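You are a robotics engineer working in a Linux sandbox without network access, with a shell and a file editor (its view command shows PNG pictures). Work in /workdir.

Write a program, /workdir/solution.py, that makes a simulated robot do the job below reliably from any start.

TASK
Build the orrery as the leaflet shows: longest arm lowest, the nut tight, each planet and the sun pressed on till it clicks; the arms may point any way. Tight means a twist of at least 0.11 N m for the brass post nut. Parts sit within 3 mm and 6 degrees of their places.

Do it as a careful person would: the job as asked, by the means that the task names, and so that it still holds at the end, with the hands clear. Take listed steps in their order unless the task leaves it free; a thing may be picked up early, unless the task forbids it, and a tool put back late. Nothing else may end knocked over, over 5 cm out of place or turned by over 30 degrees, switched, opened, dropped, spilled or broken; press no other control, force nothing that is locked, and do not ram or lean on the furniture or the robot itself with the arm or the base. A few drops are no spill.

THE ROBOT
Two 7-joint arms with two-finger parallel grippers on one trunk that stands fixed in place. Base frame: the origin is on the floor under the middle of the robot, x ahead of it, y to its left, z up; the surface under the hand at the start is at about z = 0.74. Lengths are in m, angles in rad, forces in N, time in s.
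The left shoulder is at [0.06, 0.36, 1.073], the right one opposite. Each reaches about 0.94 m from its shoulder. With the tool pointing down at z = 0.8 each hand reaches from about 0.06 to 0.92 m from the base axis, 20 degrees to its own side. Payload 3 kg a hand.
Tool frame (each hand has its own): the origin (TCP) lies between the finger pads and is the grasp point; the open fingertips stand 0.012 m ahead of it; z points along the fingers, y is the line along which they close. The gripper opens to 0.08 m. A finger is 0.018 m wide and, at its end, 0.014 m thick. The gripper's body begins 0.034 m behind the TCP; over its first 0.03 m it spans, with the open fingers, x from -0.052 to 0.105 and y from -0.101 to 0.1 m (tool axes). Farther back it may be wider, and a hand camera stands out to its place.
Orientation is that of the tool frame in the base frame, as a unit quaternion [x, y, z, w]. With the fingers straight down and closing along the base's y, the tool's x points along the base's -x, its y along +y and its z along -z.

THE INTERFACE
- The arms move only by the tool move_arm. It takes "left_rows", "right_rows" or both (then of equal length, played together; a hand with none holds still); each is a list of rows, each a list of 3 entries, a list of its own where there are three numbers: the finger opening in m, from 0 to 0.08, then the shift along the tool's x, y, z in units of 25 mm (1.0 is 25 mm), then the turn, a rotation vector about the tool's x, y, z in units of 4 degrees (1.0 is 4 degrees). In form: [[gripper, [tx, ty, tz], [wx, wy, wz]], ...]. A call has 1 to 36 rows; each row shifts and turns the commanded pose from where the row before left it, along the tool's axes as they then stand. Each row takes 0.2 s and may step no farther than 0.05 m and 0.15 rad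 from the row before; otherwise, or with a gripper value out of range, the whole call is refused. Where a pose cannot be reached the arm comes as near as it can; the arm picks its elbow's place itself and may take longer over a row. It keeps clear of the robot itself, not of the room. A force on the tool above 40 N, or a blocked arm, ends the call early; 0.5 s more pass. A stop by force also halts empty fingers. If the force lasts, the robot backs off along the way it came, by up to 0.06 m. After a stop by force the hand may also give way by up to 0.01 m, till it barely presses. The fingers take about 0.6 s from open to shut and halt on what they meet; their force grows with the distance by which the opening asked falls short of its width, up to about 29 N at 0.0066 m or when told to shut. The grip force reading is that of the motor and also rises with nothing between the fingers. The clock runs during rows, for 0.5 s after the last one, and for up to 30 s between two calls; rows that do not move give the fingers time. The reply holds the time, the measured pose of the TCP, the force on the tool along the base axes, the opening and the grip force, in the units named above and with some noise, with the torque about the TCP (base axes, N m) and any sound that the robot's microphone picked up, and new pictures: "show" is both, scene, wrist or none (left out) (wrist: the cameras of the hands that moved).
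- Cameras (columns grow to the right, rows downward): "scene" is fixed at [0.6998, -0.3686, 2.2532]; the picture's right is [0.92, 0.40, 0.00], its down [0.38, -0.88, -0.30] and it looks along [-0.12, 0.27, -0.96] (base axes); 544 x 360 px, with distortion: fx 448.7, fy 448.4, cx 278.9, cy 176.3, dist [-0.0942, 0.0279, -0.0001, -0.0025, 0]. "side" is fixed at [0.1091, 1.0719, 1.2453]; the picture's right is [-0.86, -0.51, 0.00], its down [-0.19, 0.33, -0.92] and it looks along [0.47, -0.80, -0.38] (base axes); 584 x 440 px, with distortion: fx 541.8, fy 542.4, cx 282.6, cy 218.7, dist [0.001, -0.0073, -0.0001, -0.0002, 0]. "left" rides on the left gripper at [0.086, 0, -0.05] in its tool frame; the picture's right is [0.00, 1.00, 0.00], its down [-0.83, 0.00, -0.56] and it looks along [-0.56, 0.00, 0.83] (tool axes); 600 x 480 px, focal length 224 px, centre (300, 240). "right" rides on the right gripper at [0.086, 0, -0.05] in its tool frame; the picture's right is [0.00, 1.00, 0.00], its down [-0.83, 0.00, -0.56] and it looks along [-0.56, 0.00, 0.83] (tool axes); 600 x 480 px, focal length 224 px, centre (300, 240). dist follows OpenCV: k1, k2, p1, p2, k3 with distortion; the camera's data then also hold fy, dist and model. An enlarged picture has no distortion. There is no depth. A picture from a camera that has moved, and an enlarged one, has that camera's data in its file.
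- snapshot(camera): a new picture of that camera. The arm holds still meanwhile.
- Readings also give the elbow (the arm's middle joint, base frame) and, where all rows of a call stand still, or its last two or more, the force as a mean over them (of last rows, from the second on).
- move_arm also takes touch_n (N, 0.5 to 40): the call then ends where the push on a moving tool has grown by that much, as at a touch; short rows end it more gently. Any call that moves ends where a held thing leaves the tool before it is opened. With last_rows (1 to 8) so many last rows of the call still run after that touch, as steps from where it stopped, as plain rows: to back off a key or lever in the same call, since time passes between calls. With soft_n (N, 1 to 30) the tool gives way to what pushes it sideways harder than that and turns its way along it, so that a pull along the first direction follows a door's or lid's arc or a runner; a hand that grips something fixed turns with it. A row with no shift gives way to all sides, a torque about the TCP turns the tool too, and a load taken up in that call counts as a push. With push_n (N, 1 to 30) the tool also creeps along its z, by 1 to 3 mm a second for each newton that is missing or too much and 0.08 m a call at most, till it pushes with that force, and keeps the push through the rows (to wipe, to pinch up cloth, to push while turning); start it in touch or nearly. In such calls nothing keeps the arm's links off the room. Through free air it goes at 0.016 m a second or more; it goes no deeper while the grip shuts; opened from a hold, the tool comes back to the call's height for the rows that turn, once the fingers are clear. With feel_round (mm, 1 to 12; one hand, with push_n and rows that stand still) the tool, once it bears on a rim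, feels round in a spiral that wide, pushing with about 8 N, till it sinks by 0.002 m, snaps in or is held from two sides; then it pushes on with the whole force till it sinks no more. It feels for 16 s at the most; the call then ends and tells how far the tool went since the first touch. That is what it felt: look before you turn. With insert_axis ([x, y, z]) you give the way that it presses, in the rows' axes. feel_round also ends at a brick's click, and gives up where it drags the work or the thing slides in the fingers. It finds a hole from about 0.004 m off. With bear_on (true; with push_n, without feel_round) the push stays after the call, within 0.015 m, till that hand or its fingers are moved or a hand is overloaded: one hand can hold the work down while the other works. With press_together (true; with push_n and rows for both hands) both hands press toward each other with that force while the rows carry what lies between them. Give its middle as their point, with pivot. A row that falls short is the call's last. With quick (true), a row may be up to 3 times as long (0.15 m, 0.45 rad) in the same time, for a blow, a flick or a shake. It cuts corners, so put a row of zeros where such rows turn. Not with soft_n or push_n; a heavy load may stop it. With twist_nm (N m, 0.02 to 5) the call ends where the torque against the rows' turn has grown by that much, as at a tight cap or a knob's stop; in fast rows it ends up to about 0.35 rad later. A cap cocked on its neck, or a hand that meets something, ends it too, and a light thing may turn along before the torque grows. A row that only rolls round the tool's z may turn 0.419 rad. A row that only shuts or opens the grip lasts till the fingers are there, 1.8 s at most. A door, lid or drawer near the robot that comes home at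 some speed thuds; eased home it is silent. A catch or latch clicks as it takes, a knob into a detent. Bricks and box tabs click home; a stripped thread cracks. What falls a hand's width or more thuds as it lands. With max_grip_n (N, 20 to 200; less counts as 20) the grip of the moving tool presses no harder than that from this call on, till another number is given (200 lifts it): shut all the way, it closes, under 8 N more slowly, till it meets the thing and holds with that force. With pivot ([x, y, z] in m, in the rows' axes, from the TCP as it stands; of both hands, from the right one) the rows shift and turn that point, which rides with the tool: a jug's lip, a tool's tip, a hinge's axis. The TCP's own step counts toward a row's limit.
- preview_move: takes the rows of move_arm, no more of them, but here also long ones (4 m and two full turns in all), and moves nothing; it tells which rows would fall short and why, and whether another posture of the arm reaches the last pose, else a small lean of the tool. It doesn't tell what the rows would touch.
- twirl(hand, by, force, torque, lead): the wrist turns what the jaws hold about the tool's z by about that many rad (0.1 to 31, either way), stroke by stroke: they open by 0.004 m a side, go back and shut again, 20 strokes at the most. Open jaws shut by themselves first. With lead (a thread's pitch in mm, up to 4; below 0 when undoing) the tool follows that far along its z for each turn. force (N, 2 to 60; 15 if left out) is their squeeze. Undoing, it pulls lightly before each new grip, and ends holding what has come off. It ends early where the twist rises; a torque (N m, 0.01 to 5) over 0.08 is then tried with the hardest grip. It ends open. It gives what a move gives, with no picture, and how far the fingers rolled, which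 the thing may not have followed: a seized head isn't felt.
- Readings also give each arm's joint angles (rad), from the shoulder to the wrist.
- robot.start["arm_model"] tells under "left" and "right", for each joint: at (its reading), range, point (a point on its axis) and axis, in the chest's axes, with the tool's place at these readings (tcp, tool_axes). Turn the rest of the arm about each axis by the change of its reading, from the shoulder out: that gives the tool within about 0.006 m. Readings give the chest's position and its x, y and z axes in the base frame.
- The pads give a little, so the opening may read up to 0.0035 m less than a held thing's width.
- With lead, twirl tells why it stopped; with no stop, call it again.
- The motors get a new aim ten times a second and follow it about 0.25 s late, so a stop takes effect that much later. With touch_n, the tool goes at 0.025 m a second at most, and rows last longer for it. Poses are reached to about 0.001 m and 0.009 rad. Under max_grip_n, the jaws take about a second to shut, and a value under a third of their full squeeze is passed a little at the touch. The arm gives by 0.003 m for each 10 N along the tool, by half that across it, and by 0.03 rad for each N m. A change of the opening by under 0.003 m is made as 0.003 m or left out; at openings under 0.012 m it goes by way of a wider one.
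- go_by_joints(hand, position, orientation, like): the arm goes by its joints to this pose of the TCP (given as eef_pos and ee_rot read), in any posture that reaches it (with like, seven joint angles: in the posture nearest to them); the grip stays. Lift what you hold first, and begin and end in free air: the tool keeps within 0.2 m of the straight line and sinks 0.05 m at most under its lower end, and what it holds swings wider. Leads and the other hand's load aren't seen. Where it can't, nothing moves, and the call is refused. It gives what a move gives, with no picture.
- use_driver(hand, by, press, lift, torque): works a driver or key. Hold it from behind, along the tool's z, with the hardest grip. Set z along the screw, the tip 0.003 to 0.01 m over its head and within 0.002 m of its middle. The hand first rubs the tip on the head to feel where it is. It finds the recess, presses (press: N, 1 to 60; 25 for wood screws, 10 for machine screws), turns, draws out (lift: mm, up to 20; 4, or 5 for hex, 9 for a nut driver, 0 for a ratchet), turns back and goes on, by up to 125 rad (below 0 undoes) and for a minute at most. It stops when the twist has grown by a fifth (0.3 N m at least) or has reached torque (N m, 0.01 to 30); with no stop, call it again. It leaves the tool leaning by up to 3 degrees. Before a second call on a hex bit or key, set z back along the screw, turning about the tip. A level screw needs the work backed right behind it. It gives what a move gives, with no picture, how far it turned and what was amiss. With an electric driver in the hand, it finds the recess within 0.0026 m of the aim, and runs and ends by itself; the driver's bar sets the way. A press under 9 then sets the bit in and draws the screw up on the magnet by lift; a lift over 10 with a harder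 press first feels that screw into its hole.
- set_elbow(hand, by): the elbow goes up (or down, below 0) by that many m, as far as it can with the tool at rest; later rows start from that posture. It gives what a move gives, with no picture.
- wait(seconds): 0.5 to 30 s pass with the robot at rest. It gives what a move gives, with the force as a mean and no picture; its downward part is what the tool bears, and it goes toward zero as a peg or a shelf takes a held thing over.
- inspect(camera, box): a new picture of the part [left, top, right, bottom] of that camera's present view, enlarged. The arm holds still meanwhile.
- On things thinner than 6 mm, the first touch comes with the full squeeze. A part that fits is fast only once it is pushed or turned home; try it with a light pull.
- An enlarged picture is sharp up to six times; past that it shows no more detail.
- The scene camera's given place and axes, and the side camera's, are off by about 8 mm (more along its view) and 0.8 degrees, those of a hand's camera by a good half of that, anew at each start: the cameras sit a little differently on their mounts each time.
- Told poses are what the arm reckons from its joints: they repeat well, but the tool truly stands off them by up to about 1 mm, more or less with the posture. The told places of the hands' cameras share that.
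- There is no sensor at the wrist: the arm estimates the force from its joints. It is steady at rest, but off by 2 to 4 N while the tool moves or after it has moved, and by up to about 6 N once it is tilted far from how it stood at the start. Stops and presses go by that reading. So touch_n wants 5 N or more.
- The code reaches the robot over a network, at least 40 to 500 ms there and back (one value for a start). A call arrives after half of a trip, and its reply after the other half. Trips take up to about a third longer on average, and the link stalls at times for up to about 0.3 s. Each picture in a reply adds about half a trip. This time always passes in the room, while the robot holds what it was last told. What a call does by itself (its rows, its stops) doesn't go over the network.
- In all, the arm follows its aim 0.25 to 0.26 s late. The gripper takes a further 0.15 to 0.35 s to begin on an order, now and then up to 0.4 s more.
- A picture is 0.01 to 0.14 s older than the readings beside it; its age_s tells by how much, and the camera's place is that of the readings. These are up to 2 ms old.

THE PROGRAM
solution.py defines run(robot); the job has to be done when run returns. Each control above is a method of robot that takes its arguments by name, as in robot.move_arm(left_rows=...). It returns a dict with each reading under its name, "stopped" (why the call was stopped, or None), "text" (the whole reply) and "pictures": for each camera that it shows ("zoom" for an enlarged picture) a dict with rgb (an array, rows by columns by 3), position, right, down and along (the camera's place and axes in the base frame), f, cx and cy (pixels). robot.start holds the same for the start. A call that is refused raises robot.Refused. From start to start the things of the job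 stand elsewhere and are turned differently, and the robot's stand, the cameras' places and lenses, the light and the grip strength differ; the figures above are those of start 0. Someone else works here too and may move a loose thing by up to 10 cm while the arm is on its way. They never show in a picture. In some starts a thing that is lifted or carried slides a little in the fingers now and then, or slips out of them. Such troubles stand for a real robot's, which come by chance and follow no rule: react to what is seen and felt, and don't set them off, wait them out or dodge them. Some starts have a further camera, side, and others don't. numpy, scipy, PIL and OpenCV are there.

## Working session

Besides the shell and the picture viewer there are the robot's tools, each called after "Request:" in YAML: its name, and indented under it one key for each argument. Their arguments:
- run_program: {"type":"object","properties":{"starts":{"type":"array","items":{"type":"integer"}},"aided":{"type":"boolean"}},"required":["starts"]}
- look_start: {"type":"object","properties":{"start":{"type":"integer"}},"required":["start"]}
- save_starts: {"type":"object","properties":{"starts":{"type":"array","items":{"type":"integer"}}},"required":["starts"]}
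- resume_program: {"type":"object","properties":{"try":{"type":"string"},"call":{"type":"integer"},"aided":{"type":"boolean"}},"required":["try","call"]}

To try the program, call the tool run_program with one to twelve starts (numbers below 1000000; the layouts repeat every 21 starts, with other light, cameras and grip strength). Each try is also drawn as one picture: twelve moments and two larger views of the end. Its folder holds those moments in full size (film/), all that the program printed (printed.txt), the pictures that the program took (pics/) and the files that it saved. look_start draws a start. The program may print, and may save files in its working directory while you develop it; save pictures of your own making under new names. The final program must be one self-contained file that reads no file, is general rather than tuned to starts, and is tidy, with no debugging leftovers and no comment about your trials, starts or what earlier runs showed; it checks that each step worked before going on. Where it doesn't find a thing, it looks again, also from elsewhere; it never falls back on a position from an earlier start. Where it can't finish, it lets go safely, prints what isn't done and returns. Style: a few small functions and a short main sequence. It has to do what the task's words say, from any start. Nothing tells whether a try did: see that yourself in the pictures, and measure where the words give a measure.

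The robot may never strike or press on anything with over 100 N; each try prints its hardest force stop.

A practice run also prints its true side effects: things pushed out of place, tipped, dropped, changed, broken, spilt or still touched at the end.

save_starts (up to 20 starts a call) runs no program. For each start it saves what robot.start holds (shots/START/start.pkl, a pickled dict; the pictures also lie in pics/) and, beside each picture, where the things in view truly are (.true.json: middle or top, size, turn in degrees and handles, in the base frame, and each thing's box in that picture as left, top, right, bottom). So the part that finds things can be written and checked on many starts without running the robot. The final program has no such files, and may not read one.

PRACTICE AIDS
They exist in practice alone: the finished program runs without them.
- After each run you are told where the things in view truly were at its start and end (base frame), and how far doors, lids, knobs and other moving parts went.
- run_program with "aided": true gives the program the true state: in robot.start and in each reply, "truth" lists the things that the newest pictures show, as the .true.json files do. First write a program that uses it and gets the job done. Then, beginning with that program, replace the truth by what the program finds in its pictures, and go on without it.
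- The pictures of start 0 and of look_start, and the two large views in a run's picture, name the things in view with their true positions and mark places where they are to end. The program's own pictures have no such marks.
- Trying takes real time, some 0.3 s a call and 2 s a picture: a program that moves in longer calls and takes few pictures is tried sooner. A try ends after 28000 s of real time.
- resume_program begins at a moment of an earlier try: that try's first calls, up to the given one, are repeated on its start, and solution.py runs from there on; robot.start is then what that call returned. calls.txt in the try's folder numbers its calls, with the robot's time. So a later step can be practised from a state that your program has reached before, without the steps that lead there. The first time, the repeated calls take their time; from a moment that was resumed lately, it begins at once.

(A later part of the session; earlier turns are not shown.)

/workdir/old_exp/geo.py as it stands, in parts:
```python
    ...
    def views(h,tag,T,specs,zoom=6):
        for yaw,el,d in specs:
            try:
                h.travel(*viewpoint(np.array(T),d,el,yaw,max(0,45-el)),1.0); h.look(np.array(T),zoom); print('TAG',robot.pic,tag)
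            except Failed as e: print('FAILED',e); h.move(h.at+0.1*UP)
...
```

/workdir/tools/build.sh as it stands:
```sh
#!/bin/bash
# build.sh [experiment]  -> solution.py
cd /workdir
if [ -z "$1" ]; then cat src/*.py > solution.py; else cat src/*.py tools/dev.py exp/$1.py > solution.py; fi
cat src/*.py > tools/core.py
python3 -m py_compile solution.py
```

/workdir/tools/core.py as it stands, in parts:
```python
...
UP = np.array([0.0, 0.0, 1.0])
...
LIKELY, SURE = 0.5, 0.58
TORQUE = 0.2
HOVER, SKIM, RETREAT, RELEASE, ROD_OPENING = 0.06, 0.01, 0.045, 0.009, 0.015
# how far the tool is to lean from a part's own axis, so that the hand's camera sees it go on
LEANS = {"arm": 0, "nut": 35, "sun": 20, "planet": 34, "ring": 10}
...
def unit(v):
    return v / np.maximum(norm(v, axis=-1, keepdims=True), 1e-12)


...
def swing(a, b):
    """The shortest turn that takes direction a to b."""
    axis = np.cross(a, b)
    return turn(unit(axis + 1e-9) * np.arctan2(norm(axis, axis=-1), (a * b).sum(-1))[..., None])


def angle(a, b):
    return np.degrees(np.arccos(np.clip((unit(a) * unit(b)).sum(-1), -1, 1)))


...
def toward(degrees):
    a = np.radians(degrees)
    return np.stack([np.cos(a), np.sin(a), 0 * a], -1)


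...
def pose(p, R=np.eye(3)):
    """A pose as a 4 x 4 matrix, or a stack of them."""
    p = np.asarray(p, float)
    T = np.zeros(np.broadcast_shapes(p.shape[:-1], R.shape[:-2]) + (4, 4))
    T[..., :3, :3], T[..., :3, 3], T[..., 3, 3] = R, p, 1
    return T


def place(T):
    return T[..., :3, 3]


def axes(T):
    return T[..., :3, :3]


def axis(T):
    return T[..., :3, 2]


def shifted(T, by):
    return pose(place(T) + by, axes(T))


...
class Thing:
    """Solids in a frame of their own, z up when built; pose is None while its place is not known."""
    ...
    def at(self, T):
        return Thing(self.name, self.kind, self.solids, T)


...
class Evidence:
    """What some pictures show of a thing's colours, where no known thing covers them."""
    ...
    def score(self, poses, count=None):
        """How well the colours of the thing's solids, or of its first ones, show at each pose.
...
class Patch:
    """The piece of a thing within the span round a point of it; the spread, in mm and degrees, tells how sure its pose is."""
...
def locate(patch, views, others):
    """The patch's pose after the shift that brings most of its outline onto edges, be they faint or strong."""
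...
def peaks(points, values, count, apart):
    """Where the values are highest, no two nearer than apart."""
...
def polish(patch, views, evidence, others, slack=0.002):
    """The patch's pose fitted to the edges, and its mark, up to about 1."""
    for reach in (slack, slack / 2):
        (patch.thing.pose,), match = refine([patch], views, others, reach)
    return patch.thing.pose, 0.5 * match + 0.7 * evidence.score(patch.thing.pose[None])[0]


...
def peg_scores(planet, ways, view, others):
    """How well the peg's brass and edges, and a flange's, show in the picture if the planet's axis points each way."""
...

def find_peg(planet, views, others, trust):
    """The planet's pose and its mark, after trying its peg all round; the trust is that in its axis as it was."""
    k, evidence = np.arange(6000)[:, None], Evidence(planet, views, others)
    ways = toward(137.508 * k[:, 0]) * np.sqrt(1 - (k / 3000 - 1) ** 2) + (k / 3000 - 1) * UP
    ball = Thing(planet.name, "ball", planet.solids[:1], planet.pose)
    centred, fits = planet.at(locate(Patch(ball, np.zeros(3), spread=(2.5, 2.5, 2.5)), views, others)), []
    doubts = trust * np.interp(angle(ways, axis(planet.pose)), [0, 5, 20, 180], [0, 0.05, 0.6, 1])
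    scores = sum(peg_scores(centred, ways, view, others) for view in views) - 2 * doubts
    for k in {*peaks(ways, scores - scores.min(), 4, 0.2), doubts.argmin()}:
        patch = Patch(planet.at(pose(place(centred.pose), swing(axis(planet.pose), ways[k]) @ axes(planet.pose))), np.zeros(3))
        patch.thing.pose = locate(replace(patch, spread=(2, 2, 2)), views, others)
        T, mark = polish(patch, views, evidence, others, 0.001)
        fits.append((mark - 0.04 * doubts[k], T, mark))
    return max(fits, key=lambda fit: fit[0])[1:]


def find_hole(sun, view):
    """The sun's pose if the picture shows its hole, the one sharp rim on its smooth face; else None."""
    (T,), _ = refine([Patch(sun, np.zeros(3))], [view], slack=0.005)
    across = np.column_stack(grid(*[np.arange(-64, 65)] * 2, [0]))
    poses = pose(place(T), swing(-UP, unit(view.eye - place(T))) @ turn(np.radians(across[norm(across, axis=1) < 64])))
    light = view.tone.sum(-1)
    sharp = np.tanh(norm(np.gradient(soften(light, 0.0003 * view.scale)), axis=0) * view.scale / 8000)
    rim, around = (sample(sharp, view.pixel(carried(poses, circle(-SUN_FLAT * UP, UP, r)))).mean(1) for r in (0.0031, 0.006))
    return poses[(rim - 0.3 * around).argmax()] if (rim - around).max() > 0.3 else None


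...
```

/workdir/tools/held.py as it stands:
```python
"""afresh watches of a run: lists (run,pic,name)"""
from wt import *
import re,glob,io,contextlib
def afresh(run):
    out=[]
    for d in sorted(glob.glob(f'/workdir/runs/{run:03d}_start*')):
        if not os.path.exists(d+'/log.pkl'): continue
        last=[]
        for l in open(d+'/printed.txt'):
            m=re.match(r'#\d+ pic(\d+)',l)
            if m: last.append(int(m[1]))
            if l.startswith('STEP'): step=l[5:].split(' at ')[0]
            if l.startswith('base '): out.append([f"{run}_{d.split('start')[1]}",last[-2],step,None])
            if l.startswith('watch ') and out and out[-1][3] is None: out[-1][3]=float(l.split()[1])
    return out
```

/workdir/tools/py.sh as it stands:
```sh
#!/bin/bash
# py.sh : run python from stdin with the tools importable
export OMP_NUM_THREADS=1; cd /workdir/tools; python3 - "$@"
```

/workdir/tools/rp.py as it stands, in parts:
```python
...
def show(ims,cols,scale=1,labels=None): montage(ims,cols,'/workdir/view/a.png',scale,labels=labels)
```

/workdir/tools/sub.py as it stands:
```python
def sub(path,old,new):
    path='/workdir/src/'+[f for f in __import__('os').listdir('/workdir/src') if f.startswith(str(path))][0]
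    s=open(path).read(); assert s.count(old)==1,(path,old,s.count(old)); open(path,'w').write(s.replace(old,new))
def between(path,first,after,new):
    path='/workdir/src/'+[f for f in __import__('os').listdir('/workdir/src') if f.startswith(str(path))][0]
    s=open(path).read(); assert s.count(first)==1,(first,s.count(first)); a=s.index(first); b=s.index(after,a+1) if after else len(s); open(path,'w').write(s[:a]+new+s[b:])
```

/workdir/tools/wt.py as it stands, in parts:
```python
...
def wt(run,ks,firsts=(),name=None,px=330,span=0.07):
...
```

View /workdir/view/a.png

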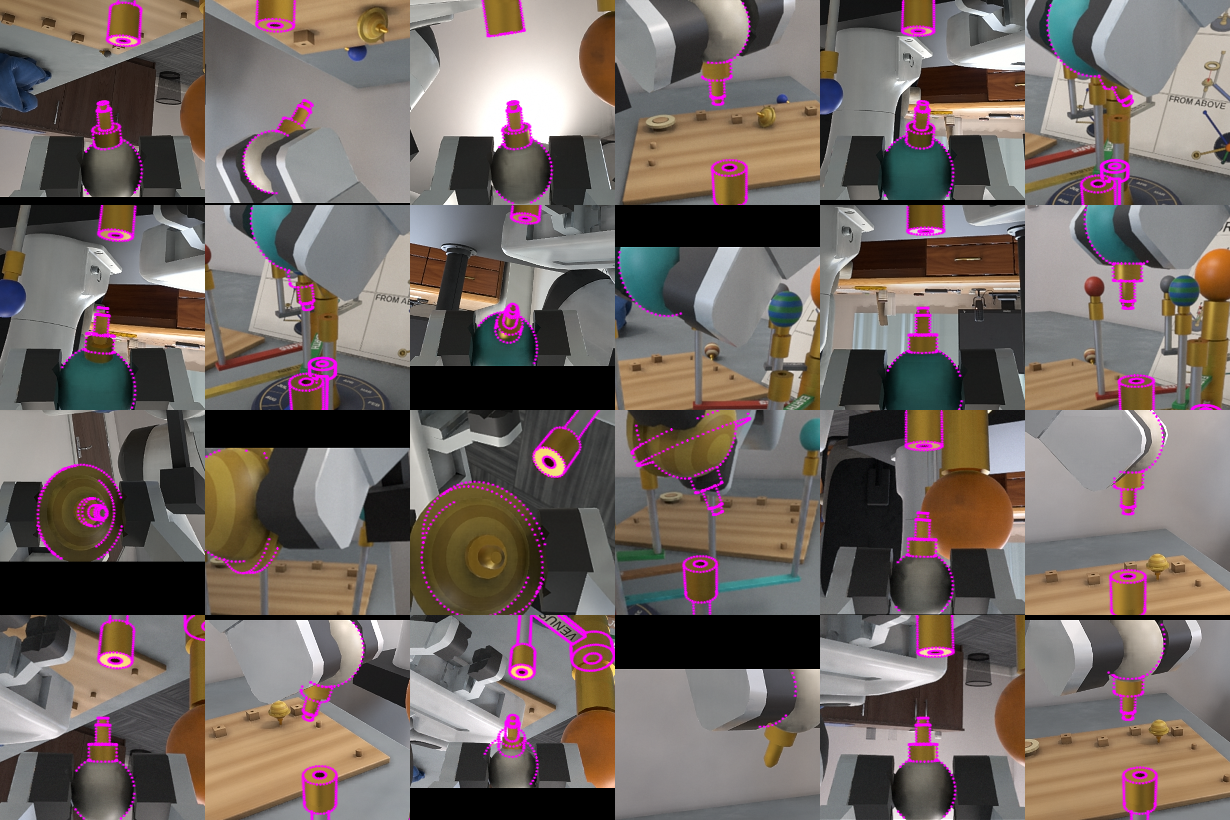

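```bash
cd /workdir; tools/py.sh <<'E'
from sub import *
between(45,'def find_peg(','def find_hole(','''def find_peg(planet, views, others, trust):
    """The planet's pose and its mark, after trying its peg all round; the trust is that in its axis as it was."""
    k, evidence, fits = np.arange(4000)[:, None], Evidence(planet, views, others), []
    ways = toward(137.508 * k[:, 0]) * np.sqrt(1 - (k / 2000 - 1) ** 2) + (k / 2000 - 1) * UP
    doubts = trust * np.interp(angle(ways, axis(planet.pose)), [0, 5, 20, 180], [0, 0.05, 0.6, 1])
    ball = Thing(planet.name, "ball", planet.solids[:1], planet.pose)
    ball.pose = locate(Patch(ball, np.zeros(3), spread=(2.5, 2.5, 2.5)), views, others)
    centres = shifted(ball.pose, np.arange(-0.006, 0.0061, 0.002)[:, None] * unit(place(ball.pose) - views[0].eye))
    scores = np.array([sum(peg_scores(planet.at(T), ways, view, others) for view in views) for T in centres]) - 2 * doubts
    seeds = [(centres[scores[:, k].argmax()], k) for k in peaks(ways, scores.max(0) - scores.min(), 5, 0.2)]
    for T, k in seeds + [(ball.pose, doubts.argmin())]:
        patch = Patch(planet.at(pose(place(T), swing(axis(T), ways[k]) @ axes(T))), np.zeros(3))
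        patch.thing.pose = locate(replace(patch, spread=(1.5, 1.5, 1.5)), views, others)
        T, mark = polish(patch, views, evidence, others, 0.001)
        fits.append((mark - 0.04 * doubts[k], T, mark))
        DEBUG and print("   ", round(scores[:, k].max(), 1), scores[:, k].argmax() - 3, round(angle(ways[k], axis(planet.pose))), round(mark, 2), round(0.7 * evidence.score(T[None])[0], 2), np.round(1000 * place(inv(views[0].tool) @ T), 1), round(angle(axis(T), axis(planet.pose))))
    return max(fits, key=lambda fit: fit[0])[1:]


''')
sub(10,'TORQUE = 0.2\n','TORQUE = 0.2\nDEBUG = True\n')
E
tools/build.sh; sed -i 's/^import re,glob/import os,re,glob/' tools/held.py; tools/py.sh <<'E'
from held import *
ims=[]
for r,k in (('55_13',304),('55_13',322),('55_13',374),('55_9',256)):
    ims+=wt(r,[k],[k],px=310,span=0.06)
show(ims,4)
E
```

```text
304 uranus     6.3 -2 31 0.75 0.41 [-0.1 -0.1  3.4] 28
    6.2 2 17 0.65 0.41 [-4.1 -0.1  5.3] 17
    5.9 2 10 0.62 0.41 [-1.1  0.7  5.3] 7
    5.6 -2 22 0.69 0.41 [ 5.4 -0.1 -0.8] 22
    3.5 0 4 0.66 0.43 [ 0.5 -0.3  3.2] 6
    3.5 1 1 0.61 0.43 [1.5 1.3 5.1] 1
    miss [-9.34  4.18 24.94] 26.8 eye [-0.5  1.7  0.8] grasp [-0.6 -0.   1.1] 27.0 2.8s
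322 uranus     6.2 -2 2 0.74 0.45 [ 4.3 -0.2  0.1] 6
    6.0 0 26 0.76 0.42 [ 0.3 -0.1  2.7] 28
    5.5 -2 12 0.71 0.45 [ 4.3 -0.2  0. ] 9
    5.0 -2 14 0.72 0.45 [ 6.4 -0.4 -1.5] 5
    4.2 -3 38 0.62 0.43 [ 7.5  0.  -0.8] 35
    5.8 -2 1 0.66 0.42 [-0.9 -0.1  4. ] 1
    miss [-1.74 -1.07 23.44] 6.5 eye [0.7 1.3 1. ] grasp [ 4.3  0.1 -3.5] 6.4 2.8s
374 saturn     1.1 1 100 0.38 0.27 [-2.8 -3.   5.3] 100
    0.9 1 96 0.49 0.32 [-1.2 -2.3  4.6] 99
    0.7 1 88 0.48 0.32 [-3.6 -2.9  6.7] 85
    0.6 1 75 0.5 0.36 [-3.4 -2.6  7. ] 75
    0.2 -3 42 0.44 0.31 [ 4.5 -2.8  0.8] 42
    -3.2 -3 1 0.47 0.34 [-1.3 -3.3  5.2] 3
    miss [-18.94 -18.57  32.7 ] 73.9 eye [-0.4  0.6  1.1] grasp [-4.   0.6  5.7] 74.0 3.8s
256 venus     9.4 1 5 0.5 0.36 [ 4.5 -0.4  4.4] 5
    6.9 2 7 0.5 0.36 [ 1.8 -0.3  5.4] 8
    5.6 -1 16 0.46 0.29 [ 4.7 -0.8 -1. ] 15
    4.8 -2 29 0.52 0.35 [ 9.8 -1.3 -0.6] 26
    4.2 2 60 0.5 0.34 [ 4.4 -1.   1.8] 61
    8.4 1 1 0.48 0.34 [ 6.3 -0.9  2.4] 4
    miss [-3.34 -1.81 22.26] 4.3 eye [-0.   1.9  0.1] grasp [-0.2  0.2  0.4] 4.7 2.6s
```

```bash
cd /workdir && ls && wc -l src/*.py
```

```text
__pycache__
exp
old_exp
old_src
pics
runs
shots
solution.py
src
start0
tools
view
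   163 src/10_geometry.py
   205 src/15_things.py
   132 src/20_view.py
   282 src/30_hand.py
    62 src/40_calib.py
   235 src/45_finding.py
   256 src/50_world.py
   237 src/60_planning.py
   323 src/70_steps.py
    68 src/90_main.py
  1963 total
```

```bash
cd /workdir && cat src/10_geometry.py src/15_things.py src/20_view.py
```

```text
"""Builds the orrery in the leaflet's order: the arms, the nut, the sun, the planets and the ring."""
from contextlib import suppress
from dataclasses import dataclass, field, replace
from functools import cached_property, lru_cache
from itertools import product

import cv2
import numpy as np
from numpy.linalg import inv, norm
from scipy.sparse.csgraph import dijkstra
from scipy.spatial.transform import Rotation

UP = np.array([0.0, 0.0, 1.0])
TOOL_DOWN = np.diag([-1.0, 1.0, -1.0])
CAMERA_AT = np.array([0.086, 0.0, -0.05])
CAMERA_AXES = np.array([[0.0, -0.8269, -0.5623], [1.0, 0.0, 0.0], [0.0, -0.5623, 0.8269]])
YAWS = np.arange(-180, 180, 15)

TABLE_Z, TRAY_Z = 0.740, 0.749
DIAL_HEIGHT, DIAL_RINGS = 0.019, (0.0647, 0.0446)
COLLAR_HEIGHT, SHOULDER_HEIGHT, POST_HEIGHT = 0.040, 0.129, 0.141
HUB_HEIGHT, SOCKET_HEIGHT, PEG_LENGTH, PIN_LENGTH = 0.011, 0.012, 0.011, 0.0075
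NUT_HEIGHT, NUT_PIN_HEIGHT, SUN_RADIUS, SUN_FLAT = 0.030, 0.0405, 0.020, 0.0192
LIKELY, SURE = 0.5, 0.58
TORQUE = 0.2
DEBUG = True
HOVER, SKIM, RETREAT, RELEASE, ROD_OPENING = 0.06, 0.01, 0.045, 0.009, 0.015
# how far the tool is to lean from a part's own axis, so that the hand's camera sees it go on
LEANS = {"arm": 0, "nut": 35, "sun": 20, "planet": 34, "ring": 10}

# the arm's colour, length and height, the ball's colours and radius, and the way the arm is to point
PLANETS = {"neptune": ("blue", 0.223, 0.118, "blue", 0.0105, 180),
           "uranus": ("teal", 0.199, 0.107, "teal", 0.011, -150),
           "saturn": ("yellow", 0.164, 0.094, "yellow", 0.013, 150),
           "jupiter": ("brown", 0.124, 0.080, "brown cream", 0.016, -150),
           "mars": ("red", 0.098, 0.077, "red", 0.0075, 150),
           "earth": ("green", 0.078, 0.064, "sea shoal shore land", 0.0095, -150),
           "venus": ("white", 0.058, 0.053, "white", 0.009, 0),
           "mercury": ("grey", 0.040, 0.044, "grey", 0.007, 150)}
ORDER = [name + " arm" for name in PLANETS] + ["nut", "sun", *list(PLANETS)[4:], *list(PLANETS)[:4], "ring"]

# logarithms of red over green, of blue over green and of the lightness, against the table's; the lightness's spread
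COLOURS = {"table": (0, 0, 0, 0.4), "wood": (0.25, -0.35, 0, 0.4), "paper": (0.06, -0.05, 0.35, 0.25),
           "cloth": (-0.35, 0.41, -0.5, 0.5), "navy": (-0.11, 0.35, -0.9, 0.5), "brass": (0.27, -0.93, -0.2, 0.8),
           "blue": (-0.26, 0.77, -0.45, 0.6), "teal": (-0.7, -0.02, -0.1, 0.5), "yellow": (0.21, -0.78, 0, 0.5),
           "brown": (0.41, -0.43, -0.3, 0.35), "red": (0.8, -0.2, -0.4, 0.5), "green": (-0.72, -0.52, -0.35, 0.5),
           "white": (0.08, -0.11, 0.25, 0.3), "grey": (0.045, 0.005, -0.22, 0.25), "cream": (0.12, -0.25, 0.25, 0.3),
           "orange": (0.62, -1.18, -0.3, 0.6), "sea": (-0.52, 0.32, -0.5, 0.4), "shoal": (-0.66, 0.17, -0.5, 0.4),
           "shore": (-0.7, -0.2, -0.5, 0.4), "land": (-0.62, -0.45, -0.5, 0.4),
           "glint": (0.1, -0.53, 0.55, 0.25), "dull": (0.21, -0.6, -0.3, 0.5)}
BRASS = "brass glint dull"


class Failed(Exception):
    """A step did not work."""


class NoWay(Failed):
    """A hand cannot get where it should."""


class Missing(Failed):
    """A part cannot be found."""


class Dropped(Failed):
    """The held part has left the fingers."""


# ---------------------------------------------------------------- geometry

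def unit(v):
    return v / np.maximum(norm(v, axis=-1, keepdims=True), 1e-12)


def turn(rotvecs):
    w = np.asarray(rotvecs, float)
    return Rotation.from_rotvec(w.reshape(-1, 3).copy()).as_matrix().reshape(w.shape + (3,))


def rotvec(R):
    return Rotation.from_matrix(R).as_rotvec()


def spin(degrees, axis=UP):
    return turn(np.radians(degrees)[..., None] * np.asarray(axis))


def swing(a, b):
    """The shortest turn that takes direction a to b."""
    axis = np.cross(a, b)
    return turn(unit(axis + 1e-9) * np.arctan2(norm(axis, axis=-1), (a * b).sum(-1))[..., None])


def angle(a, b):
    return np.degrees(np.arccos(np.clip((unit(a) * unit(b)).sum(-1), -1, 1)))


def heading(v):
    return np.degrees(np.arctan2(v[..., 1], v[..., 0]))


def toward(degrees):
    a = np.radians(degrees)
    return np.stack([np.cos(a), np.sin(a), 0 * a], -1)


def tool(yaw, pitch=0.0):
    """Fingers down, the camera facing yaw; a pitch leans the fingertips that way too."""
    return spin(yaw) @ spin(pitch, [0, -1, 0]) @ TOOL_DOWN


def pose(p, R=np.eye(3)):
    """A pose as a 4 x 4 matrix, or a stack of them."""
    p = np.asarray(p, float)
    T = np.zeros(np.broadcast_shapes(p.shape[:-1], R.shape[:-2]) + (4, 4))
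    T[..., :3, :3], T[..., :3, 3], T[..., 3, 3] = R, p, 1
    return T


def place(T):
    return T[..., :3, 3]


def axes(T):
    return T[..., :3, :3]


def axis(T):
    return T[..., :3, 2]


def shifted(T, by):
    return pose(place(T) + by, axes(T))


def carried(T, points):
    """Points given in the frame T, in the frame that T is given in."""
    points = np.asarray(points, float)
    return points @ np.swapaxes(axes(T), -1, -2) + (place(T)[..., None, :] if points.ndim > 1 else place(T))


def nudged(T, x, about):
    """The pose shifted by x[:3] and turned by x[3:] about a point, all in its own frame."""
    R = turn(x[..., 3:])
    return T @ pose(x[..., :3] + about - R @ about, R)


def grid(*values):
    """All combinations of the values, one column each."""
    return [column.ravel() for column in np.meshgrid(*values, indexing="ij")]


def line(a, b):
    return np.linspace(a, b, int(np.clip(norm(b - a) / 0.0007, 3, 60)))


def circle(centre, normal, radius):
    u = unit(np.cross(normal, [0.3, 0.5, 0.8]))
    a = np.linspace(0, 2 * np.pi, int(np.clip(radius / 0.00017, 20, 80)), endpoint=False)[:, None]
    return centre + radius * (np.cos(a) * u + np.sin(a) * np.cross(normal, u))


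# ---------------------------------------------------------------- things

@dataclass(eq=False)
class Solid:
    """A ball, a drum about z or a block, by its middle and its half sizes."""
    kind: str
    centre: np.ndarray
    half: np.ndarray
    colour: str = None
    bore: float = 0.0
    turned: np.ndarray = None

    def spread(self, offsets):
        return self.centre + (offsets if self.turned is None else offsets @ self.turned.T)

    def gap(self, points):
        """The distance to the surface, below 0 inside."""
        d = points - self.centre
        x, y, z = np.moveaxis(abs(d if self.turned is None else d @ self.turned), -1, 0)
        if self.kind == "ball":
            return np.sqrt(x * x + y * y + z * z) - self.half[0]
        if self.kind == "drum":
            r = np.sqrt(x * x + y * y)
            out = [np.maximum(r - self.half[0], self.bore - r if self.bore else -1), z - self.half[2]]
        else:
            out = [x - self.half[0], y - self.half[1], z - self.half[2]]
        return np.sqrt(sum(np.maximum(o, 0) ** 2 for o in out)) + np.minimum(np.maximum.reduce(out), 0)

    def beads(self):
        """Small balls that line the surface from inside, as rows of x, y, z and radius."""
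        if self.kind == "ball":
            return np.append(self.centre, self.half[0])[None]
        r = min(self.half.min(), max(0.002, 0.36 * self.half.min()))
        room = self.half - r
        cells = np.column_stack(grid(*[np.linspace(-1, 1, int(np.ceil(h / r)) + 1) for h in room]))
        cells = cells[abs(cells).max(1) == 1]
        if self.kind == "drum":
            cells[:, :2] = unit(cells[:, :2]) * abs(cells[:, :2]).max(1, keepdims=True)
        return np.column_stack([self.spread(cells * room), np.full(len(cells), r)])

    def probes(self):
        """Where its colour is to show and where not, each as points and a blur; and how much that counts."""
        r = np.sort(self.half)[1]
        if r > 0.03:
            rim = toward(np.arange(0, 360, 12))
            rim /= abs(rim).max(1, keepdims=True) if self.kind == "block" else 1
            return [(self.spread(rim * (self.half + out) + self.half * UP), 0.004) for out in (-0.008, 0.008)], 1
        core, longest = np.zeros((1, 3)), np.eye(3)[self.half.argmax()]
        if self.bore > r / 2:
            core, r = toward(np.arange(0, 360, 30)) * (r + self.bore) / 2, (r - self.bore) / 2
        elif self.half.max() > 2 * r:
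            core = np.linspace(-longest, longest, 10) * (self.half.max() - r)
        return [(self.spread(core), 0.5 * r), (self.spread(core), 1.5 * r)], min(r, 0.006) ** 2

    def edges(self, eye):
        """The curves that may show as edges from the eye."""
        d, r, h = eye - self.centre, self.half[0], self.half[2] * UP
        if self.kind == "block":
            return [self.spread(line(*self.half * np.roll([[-0.97, y, z], [0.97, y, z]], k, 1)))
                    for y, z, k in product((-1, 1), (-1, 1), range(3))]
        if self.kind == "ball":
            k = r * r / (d @ d)
            return [circle(self.centre + k * d, unit(d), r * np.sqrt(1 - k))]
        rims = [circle(self.centre + end, UP, radius) for end in (h, -h) for radius in (r, self.bore) if radius]
        side = np.degrees(np.arccos(min(1, r / norm(d[:2]))))
        return rims + [self.centre + r * toward(heading(d) + a) + line(-0.9 * h, 0.9 * h) for a in (side, -side)]


def ball(centre, radius, colour=None):
    return Solid("ball", np.array(centre, float), np.full(3, radius), colour)


def drum(bottom, top, radius, colour=None, bore=0.0, x=0.0):
    return Solid("drum", np.array([x, 0, (bottom + top) / 2]), np.array([radius, radius, (top - bottom) / 2]),
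                 colour, bore)


def block(low, high, colour=None):
    return Solid("block", np.add(low, high) / 2, abs(np.subtract(high, low)) / 2, colour)


@dataclass(eq=False)
class Thing:
    """Solids in a frame of their own, z up when built; pose is None while its place is not known."""
    name: str
    kind: str
    solids: list
    pose: np.ndarray = None
    clicked: bool = False
    fitted: bool = False
    shunned: list = field(default_factory=list)

    @cached_property
    def beads(self):
        return np.concatenate([solid.beads() for solid in self.solids])

    @cached_property
    def bounds(self):
        reach = np.array([s.half if s.turned is None else abs(s.turned) @ s.half for s in self.solids])
        centres = np.array([s.centre for s in self.solids])
        return block((centres - reach).min(0), (centres + reach).max(0))

    def gap(self, points):
        local = carried(inv(self.pose), points)
        return np.minimum.reduce([solid.gap(local) for solid in self.solids])

    def allows(self, points):
        """Whether the points lie away from where it was looked for in vain."""
        return np.all([norm(points - wrong, axis=-1) > 0.015 for wrong in [np.zeros(3), *self.shunned]], 0)

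    def at(self, T):
        return Thing(self.name, self.kind, self.solids, T)


def clearances(beads, things, most=0.03):
    """How far each row of beads stays from each thing, up to most."""
    gaps = np.full((len(things), len(beads)), most)
    low, high = (beads[..., :3] - beads[..., 3:]).min(1), (beads[..., :3] + beads[..., 3:]).max(1)
    for thing, gap in zip(things, gaps):
        middle, half = carried(thing.pose, thing.bounds.centre), abs(axes(thing.pose)) @ thing.bounds.half + most
        rows = np.flatnonzero(((low < middle + half) & (high > middle - half)).all(1))
        row, column = np.nonzero((abs(beads[rows, :, :3] - middle) < half + beads[rows, :, 3:]).all(2))
        near = beads[rows[row], column]
        np.minimum.at(gap, rows[row], thing.gap(near[:, :3]) - near[:, 3])
    return gaps


def clearance(beads, things, most=0.03):
    return clearances(beads, things, most).min(0, initial=most)


def in_sight(eyes, points, things, skip=0.0007):
    """Whether nothing lies on the line between each eye and its point."""
    way = eyes - points
    steps = np.minimum(skip + np.linspace(0, 1, 60) ** 1.7 * 0.25, norm(way, axis=1, keepdims=True) - 0.03)
    line = points[..., None, :] + unit(way)[:, None] * steps[..., None]
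    return clearance(np.concatenate([line, np.zeros_like(line[..., :1])], 2), things, 0.001) > -0.0002


def beads_at(poses, beads):
    points = carried(poses, beads[:, :3])
    return np.concatenate([points, np.broadcast_to(beads[:, 3:], points.shape[:-1] + (1,))], -1)


def gaps_at(poses, beads, things, most=0.03):
    """How far the beads stay from the things in each of the poses, up to most."""
    batches = np.array_split(poses, len(poses) * len(beads) // 100000 + 1)
    return np.concatenate([clearance(beads_at(batch, beads), things, most) for batch in batches])


def make_parts():
    """The kit's parts by name."""
    parts = [Thing("stand", "stand", [drum(0, DIAL_HEIGHT, 0.075, "navy"), drum(DIAL_HEIGHT, COLLAR_HEIGHT, 0.017),
                                      drum(COLLAR_HEIGHT, SHOULDER_HEIGHT, 0.005),
                                      drum(SHOULDER_HEIGHT, POST_HEIGHT - 0.001, 0.0039),
                                      drum(POST_HEIGHT - 0.001, POST_HEIGHT, 0.003)])]
    for name, (colour, length, height, tints, radius, _) in PLANETS.items():
        parts.append(Thing(name + " arm", "arm", [
            drum(0, HUB_HEIGHT, 0.013, BRASS, 0.0051), block([0.013, -0.005, 0], [length + 0.005, 0.005, 0.004], colour),
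            drum(0.004, height - SOCKET_HEIGHT, 0.003, x=length),
            drum(height - SOCKET_HEIGHT, height, 0.0055, BRASS, 0.0021, x=length)]))
        collar = PIN_LENGTH - PEG_LENGTH - radius
        tip, flange = collar - PIN_LENGTH, [drum(-0.0043, -0.001, 0.016)] * (name == "saturn")
        parts.append(Thing(name, "planet", [ball([0, 0, 0], radius, tints), *flange, drum(collar, 0.001 - radius, 0.004, BRASS),
                                            drum(tip + 0.002, collar, 0.002, BRASS), drum(tip, tip + 0.002, 0.0014)]))
    parts += [Thing("nut", "nut", [drum(0, NUT_HEIGHT, 0.0108, BRASS), drum(NUT_HEIGHT, NUT_PIN_HEIGHT - 0.001, 0.003, BRASS)]),
              Thing("sun", "sun", [ball([0, 0, 0], SUN_RADIUS, "orange")]),
              Thing("ring", "ring", [drum(-0.002, 0.002, 0.0225, "cream", 0.01335)])]
    return {part.name: part for part in parts}


def make_room(front, wall):
    """The table, the wall beside it and the shelf over it."""
    return Thing("room", "room", [block([front, wall, 0.6], [front + 0.8, 1.6, TABLE_Z]),
                                  block([-1, wall - 0.3, 0], [2, wall, 2]),
                                  block([front + 0.44, wall, 1.38], [2, 1.6, 2]),
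                                  block([front + 0.58, wall, 1.26], [2, 1.6, 2])], np.eye(4))


def make_props():
    """What else lies on the table: a tray on each side, the leaflet and a cloth."""
    props, top = [], TRAY_Z - TABLE_Z
    for name, side in (("left tray", 1), ("right tray", -1)):
        posts = [(-0.1245, 0.06, 0.008), (-0.06, 0.085, 0.008), (0, 0.06, 0.008), (0.055, 0.089, 0.008), (-0.13, 0, 0.004),
                 (0.13, 0, 0.004), (0.13, -0.05, 0.004), (-0.13, -0.1, 0.004), (0.122, 0.074, 0.007 - 0.004 * side)]
        props.append(Thing(name, "tray", [block([-0.159, -0.124, 0], [0.159, 0.124, top], "wood")] + [
            block([x - w, side * y - w, top], [x + w, side * y + w, top + 0.013]) for x, y, w in posts]))
    sheet = Solid("block", np.array([0.0705, 0, 0.133]), np.array([0.1505, 0.21, 0.002]), "paper", turned=spin(-62, [0, 1, 0]))
    return props + [Thing("leaflet", "leaflet", [sheet, block([0.09, -0.21, 0], [0.2, 0.21, 0.17])]),
                    Thing("cloth", "cloth", [drum(0, 0.06, 0.11, "cloth"), drum(0, 0.035, 0.125), drum(0, 0.085, 0.09)])]


@lru_cache(maxsize=None)
def gripper(millimetres):
    """The gripper at that opening, in the tool's frame, fingers first."""
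    w = millimetres / 2000
    fingers = [block([-x, side * w, back], [x, side * (w + thick), front]) for side in (1, -1) for x, thick, back, front
               in ((0.009, 0.015, 0.001, 0.0116), (0.0098, 0.018, -0.012, 0.003), (0.0105, 0.0245, -0.036, -0.010))]
    body = [block([-0.0195, -0.102, -0.06], [0.0195, 0.102, -0.034]), block([-0.024, -0.104, -0.106], [0.024, 0.104, -0.048]),
            block([-0.054, -0.018, -0.084], [-0.02, 0.018, -0.0435]), drum(-0.172, -0.104, 0.047),
            block([-0.03, -0.09, -0.142], [0.03, 0.09, -0.112]), block([0.02, -0.014, -0.1], [0.085, 0.014, -0.07]),
            Solid("block", np.array([0.0905, 0, -0.0645]), np.array([0.0145, 0.0145, 0.0145]), turned=spin(42, [0, 1, 0]))]
    return Thing("gripper", "gripper", fingers + body)


# ---------------------------------------------------------------- pictures

class View:
    """A picture of a point with its camera, and the parts of the robot that may hide something in it."""

    def __init__(self, picture, hand, point):
        self.rgb, self.hand, self.point = picture["rgb"], hand, point
        self.blinds = hand.body()[1:] + hand.other.body()
        u, _, vt = np.linalg.svd(np.column_stack([picture[k] for k in ("right", "down", "along")]))
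        self.told = pose(picture["position"], u @ vt)
        self.tool = self.told @ inv(pose(CAMERA_AT, CAMERA_AXES))
        self.f, self.scale = picture["f"], picture["f"] / max((point - place(self.told)) @ axis(self.told), 0.05)
        self.centre = np.array([picture["cx"], picture["cy"]]) - 0.5
        self.remount(hand.mount)

    def remount(self, mount):
        """Corrects the camera's told pose by a shift and a turn in its own axes."""
        camera = self.told @ pose(mount[:3], turn(mount[3:]))
        self.eye, self.axes = place(camera), axes(camera)
        return self

    @cached_property
    def tone(self):
        return np.sqrt(cv2.GaussianBlur(self.rgb.astype(np.float32), (0, 0), 0.7) + 4)

    @cached_property
    def shades(self):
        """For each pixel the three figures of COLOURS."""
        red, green, blue = np.moveaxis(np.log(cv2.GaussianBlur(self.rgb.astype(np.float32), (0, 0), 0.8) + 2), 2, 0)
        a, b, light = red - green - self.hand.cast[0], blue - green - self.hand.cast[1], (red + green + blue) / 3
        ground = np.any([np.hypot(a - COLOURS[k][0], b - COLOURS[k][1]) < 0.045 for k in ("table", "wood")], 0)
        return np.dstack([a, b, light - np.median(light[ground | (ground.mean() < 0.05)])]).astype(np.float32)

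    def likeness(self, colours):
        """How like one of the colours each pixel is, from 0 to 1; a paler or deeper shade still counts."""
        total = 0
        for a, b, light, spread in (COLOURS[name] for name in colours.split()):
            depth, (x, y) = np.hypot(a, b), unit(np.array([a + 1e-6, b]))
            scales = np.array([[0.012 + 0.21 * depth], [0.02 + 0.06 * depth], [spread]])
            matrix = np.array([[x, y, 0, -depth], [-y, x, 0, 0], [0, 0, 1, -light]]) / scales
            total += np.exp(-0.5 * (cv2.transform(self.shades, matrix) ** 2).sum(2))
        return np.minimum(total, 1)

    def uncovered(self, things):
        """1 for the pixels that none of the things takes up; the robot counts only before the picture's point."""
        mask, far = np.ones(self.rgb.shape[:2], np.float32), norm(self.point - self.eye) + 0.01
        for thing in things:
            for solid in thing.solids:
                points = carried(thing.pose, np.concatenate(solid.edges(carried(inv(thing.pose), self.eye))))
                points = points[(points - self.eye) @ self.axes[:, 2] > 0.035]
                if len(points) and (thing not in self.blinds or norm(points - self.eye, axis=1).min() < far):
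                    hull = cv2.convexHull(np.round(self.pixel(points)).astype(np.int32))
                    cv2.fillConvexPoly(mask, hull, 0)
        return cv2.erode(mask, np.ones((5, 5)))

    def pixel(self, points):
        v = (points - self.eye) @ self.axes
        return self.centre + self.f * v[..., :2] / np.maximum(v[..., 2:], 1e-3)

    def ray(self, pixels):
        d = (np.asarray(pixels, float) - self.centre) / self.f
        return unit(np.concatenate([d, np.ones_like(d[..., :1])], -1) @ self.axes.T)

    def on_level(self, pixels, z):
        d = self.ray(pixels)
        return self.eye + d * (z - self.eye[2]) / d[..., 2:]

    def inside(self, pixels, margin=3):
        return ((pixels > margin) & (pixels < np.array(self.rgb.shape[1::-1]) - 1 - margin)).all(-1)


def sample(image, pixels):
    """The image's values at the pixels, 0 outside it."""
    count = pixels.size // 2
    rows = np.resize(pixels.astype(np.float32), (count // 256 + 1, 256, 2))
    values = cv2.remap(image, rows, None, cv2.INTER_LINEAR).reshape((-1,) + image.shape[2:])
    return values[:count].reshape(pixels.shape[:-1] + image.shape[2:])


def soften(image, sigma):
    shrink = max(1, int(sigma / 3))
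    small = cv2.resize(image, None, fx=1 / shrink, fy=1 / shrink, interpolation=cv2.INTER_AREA)
    return cv2.resize(cv2.GaussianBlur(small, (0, 0), sigma / shrink), image.shape[::-1])


def edge_profiles(view, curve, reach, bright_line=False):
    """Looks across a curve: its pixels, its normals, the steps along these and how strong an edge each step shows."""
    pixels = view.pixel(curve)
    along = unit(np.gradient(pixels, axis=0) + 1e-9)
    across = along[:, ::-1] * [1, -1]
    steps = np.arange(-reach - 2, reach + 2.1, 0.5)
    probes = pixels[:, None] + steps[:, None] * across[:, None]
    tones = sum(sample(view.tone, probes + k * along[:, None]) for k in (-1.5, 0, 1.5)) / 3
    if bright_line:
        return pixels, across, steps[4:-4], (2 * tones[:, 4:-4] - tones[:, :-8] - tones[:, 8:])[..., :2].sum(-1)
    return pixels, across, steps[2:-2], norm(tones[:, 4:] - tones[:, :-4], axis=-1)


def nearest_edges(view, curve, reach, bright_line):
    """The edges that lie best beside a curve: their pixels, their normals and their strengths."""
    pixels, across, steps, strength = edge_profiles(view, curve, reach, bright_line)
    before, here, after = strength[:, :-2], strength[:, 1:-1], strength[:, 2:]
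    peaks = here * ((here >= before) & (here > after)) * np.exp(-0.5 * (steps[1:-1] / reach) ** 2)
    best = np.arange(len(pixels)), peaks.argmax(1)
    a, b, c = before[best], here[best], after[best]
    offset = steps[1:-1][best[1]] + 0.25 * np.clip((a - c) / np.minimum(a - 2 * b + c, -1e-6), -1, 1)
    return pixels + offset[:, None] * across, across, np.clip(peaks[best] - 0.2, 0, 1)


def fit_edges(model, guess, spread, reaches, bright_lines=0):
    """Fits model(x), rows of view, curve and weight, to the edges; gives x and the share of matched points."""
    guess, z = np.array(guess, float), np.zeros(len(guess))
    for reach in reaches:
        curves = model(guess + z * spread)
        found = [nearest_edges(view, curve, reach, k < bright_lines) for k, (view, curve, _) in enumerate(curves)]
        edges, normals, strengths = (np.concatenate(column) for column in zip(*found))
        weights = np.concatenate([weight * view.inside(view.pixel(curve), reach + 4) for view, curve, weight in curves])

        def misses(z):
            pixels = np.concatenate([view.pixel(curve) for view, curve, _ in model(guess + z * spread)])
            return ((pixels - edges) * normals).sum(1)

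        miss, step = misses(z), np.zeros(len(z))
        slope = np.column_stack([(misses(z + e * 1e-3) - miss) / 1e-3 for e in np.eye(len(z))])
        for k in range(8):
            left = miss + slope @ step
            w = weights * strengths / (1 + (left / max(0.5, 0.5 * reach * 0.7 ** k)) ** 2)
            step -= np.linalg.solve(slope.T @ (slope * w[:, None]) + np.eye(len(z)), slope.T @ (w * left) + z + step)
        z = z + step
    return guess + z * spread, float(np.average(np.minimum(2 * strengths, 1) * (abs(left) < 1.3), weights=weights + 1e-9))
```

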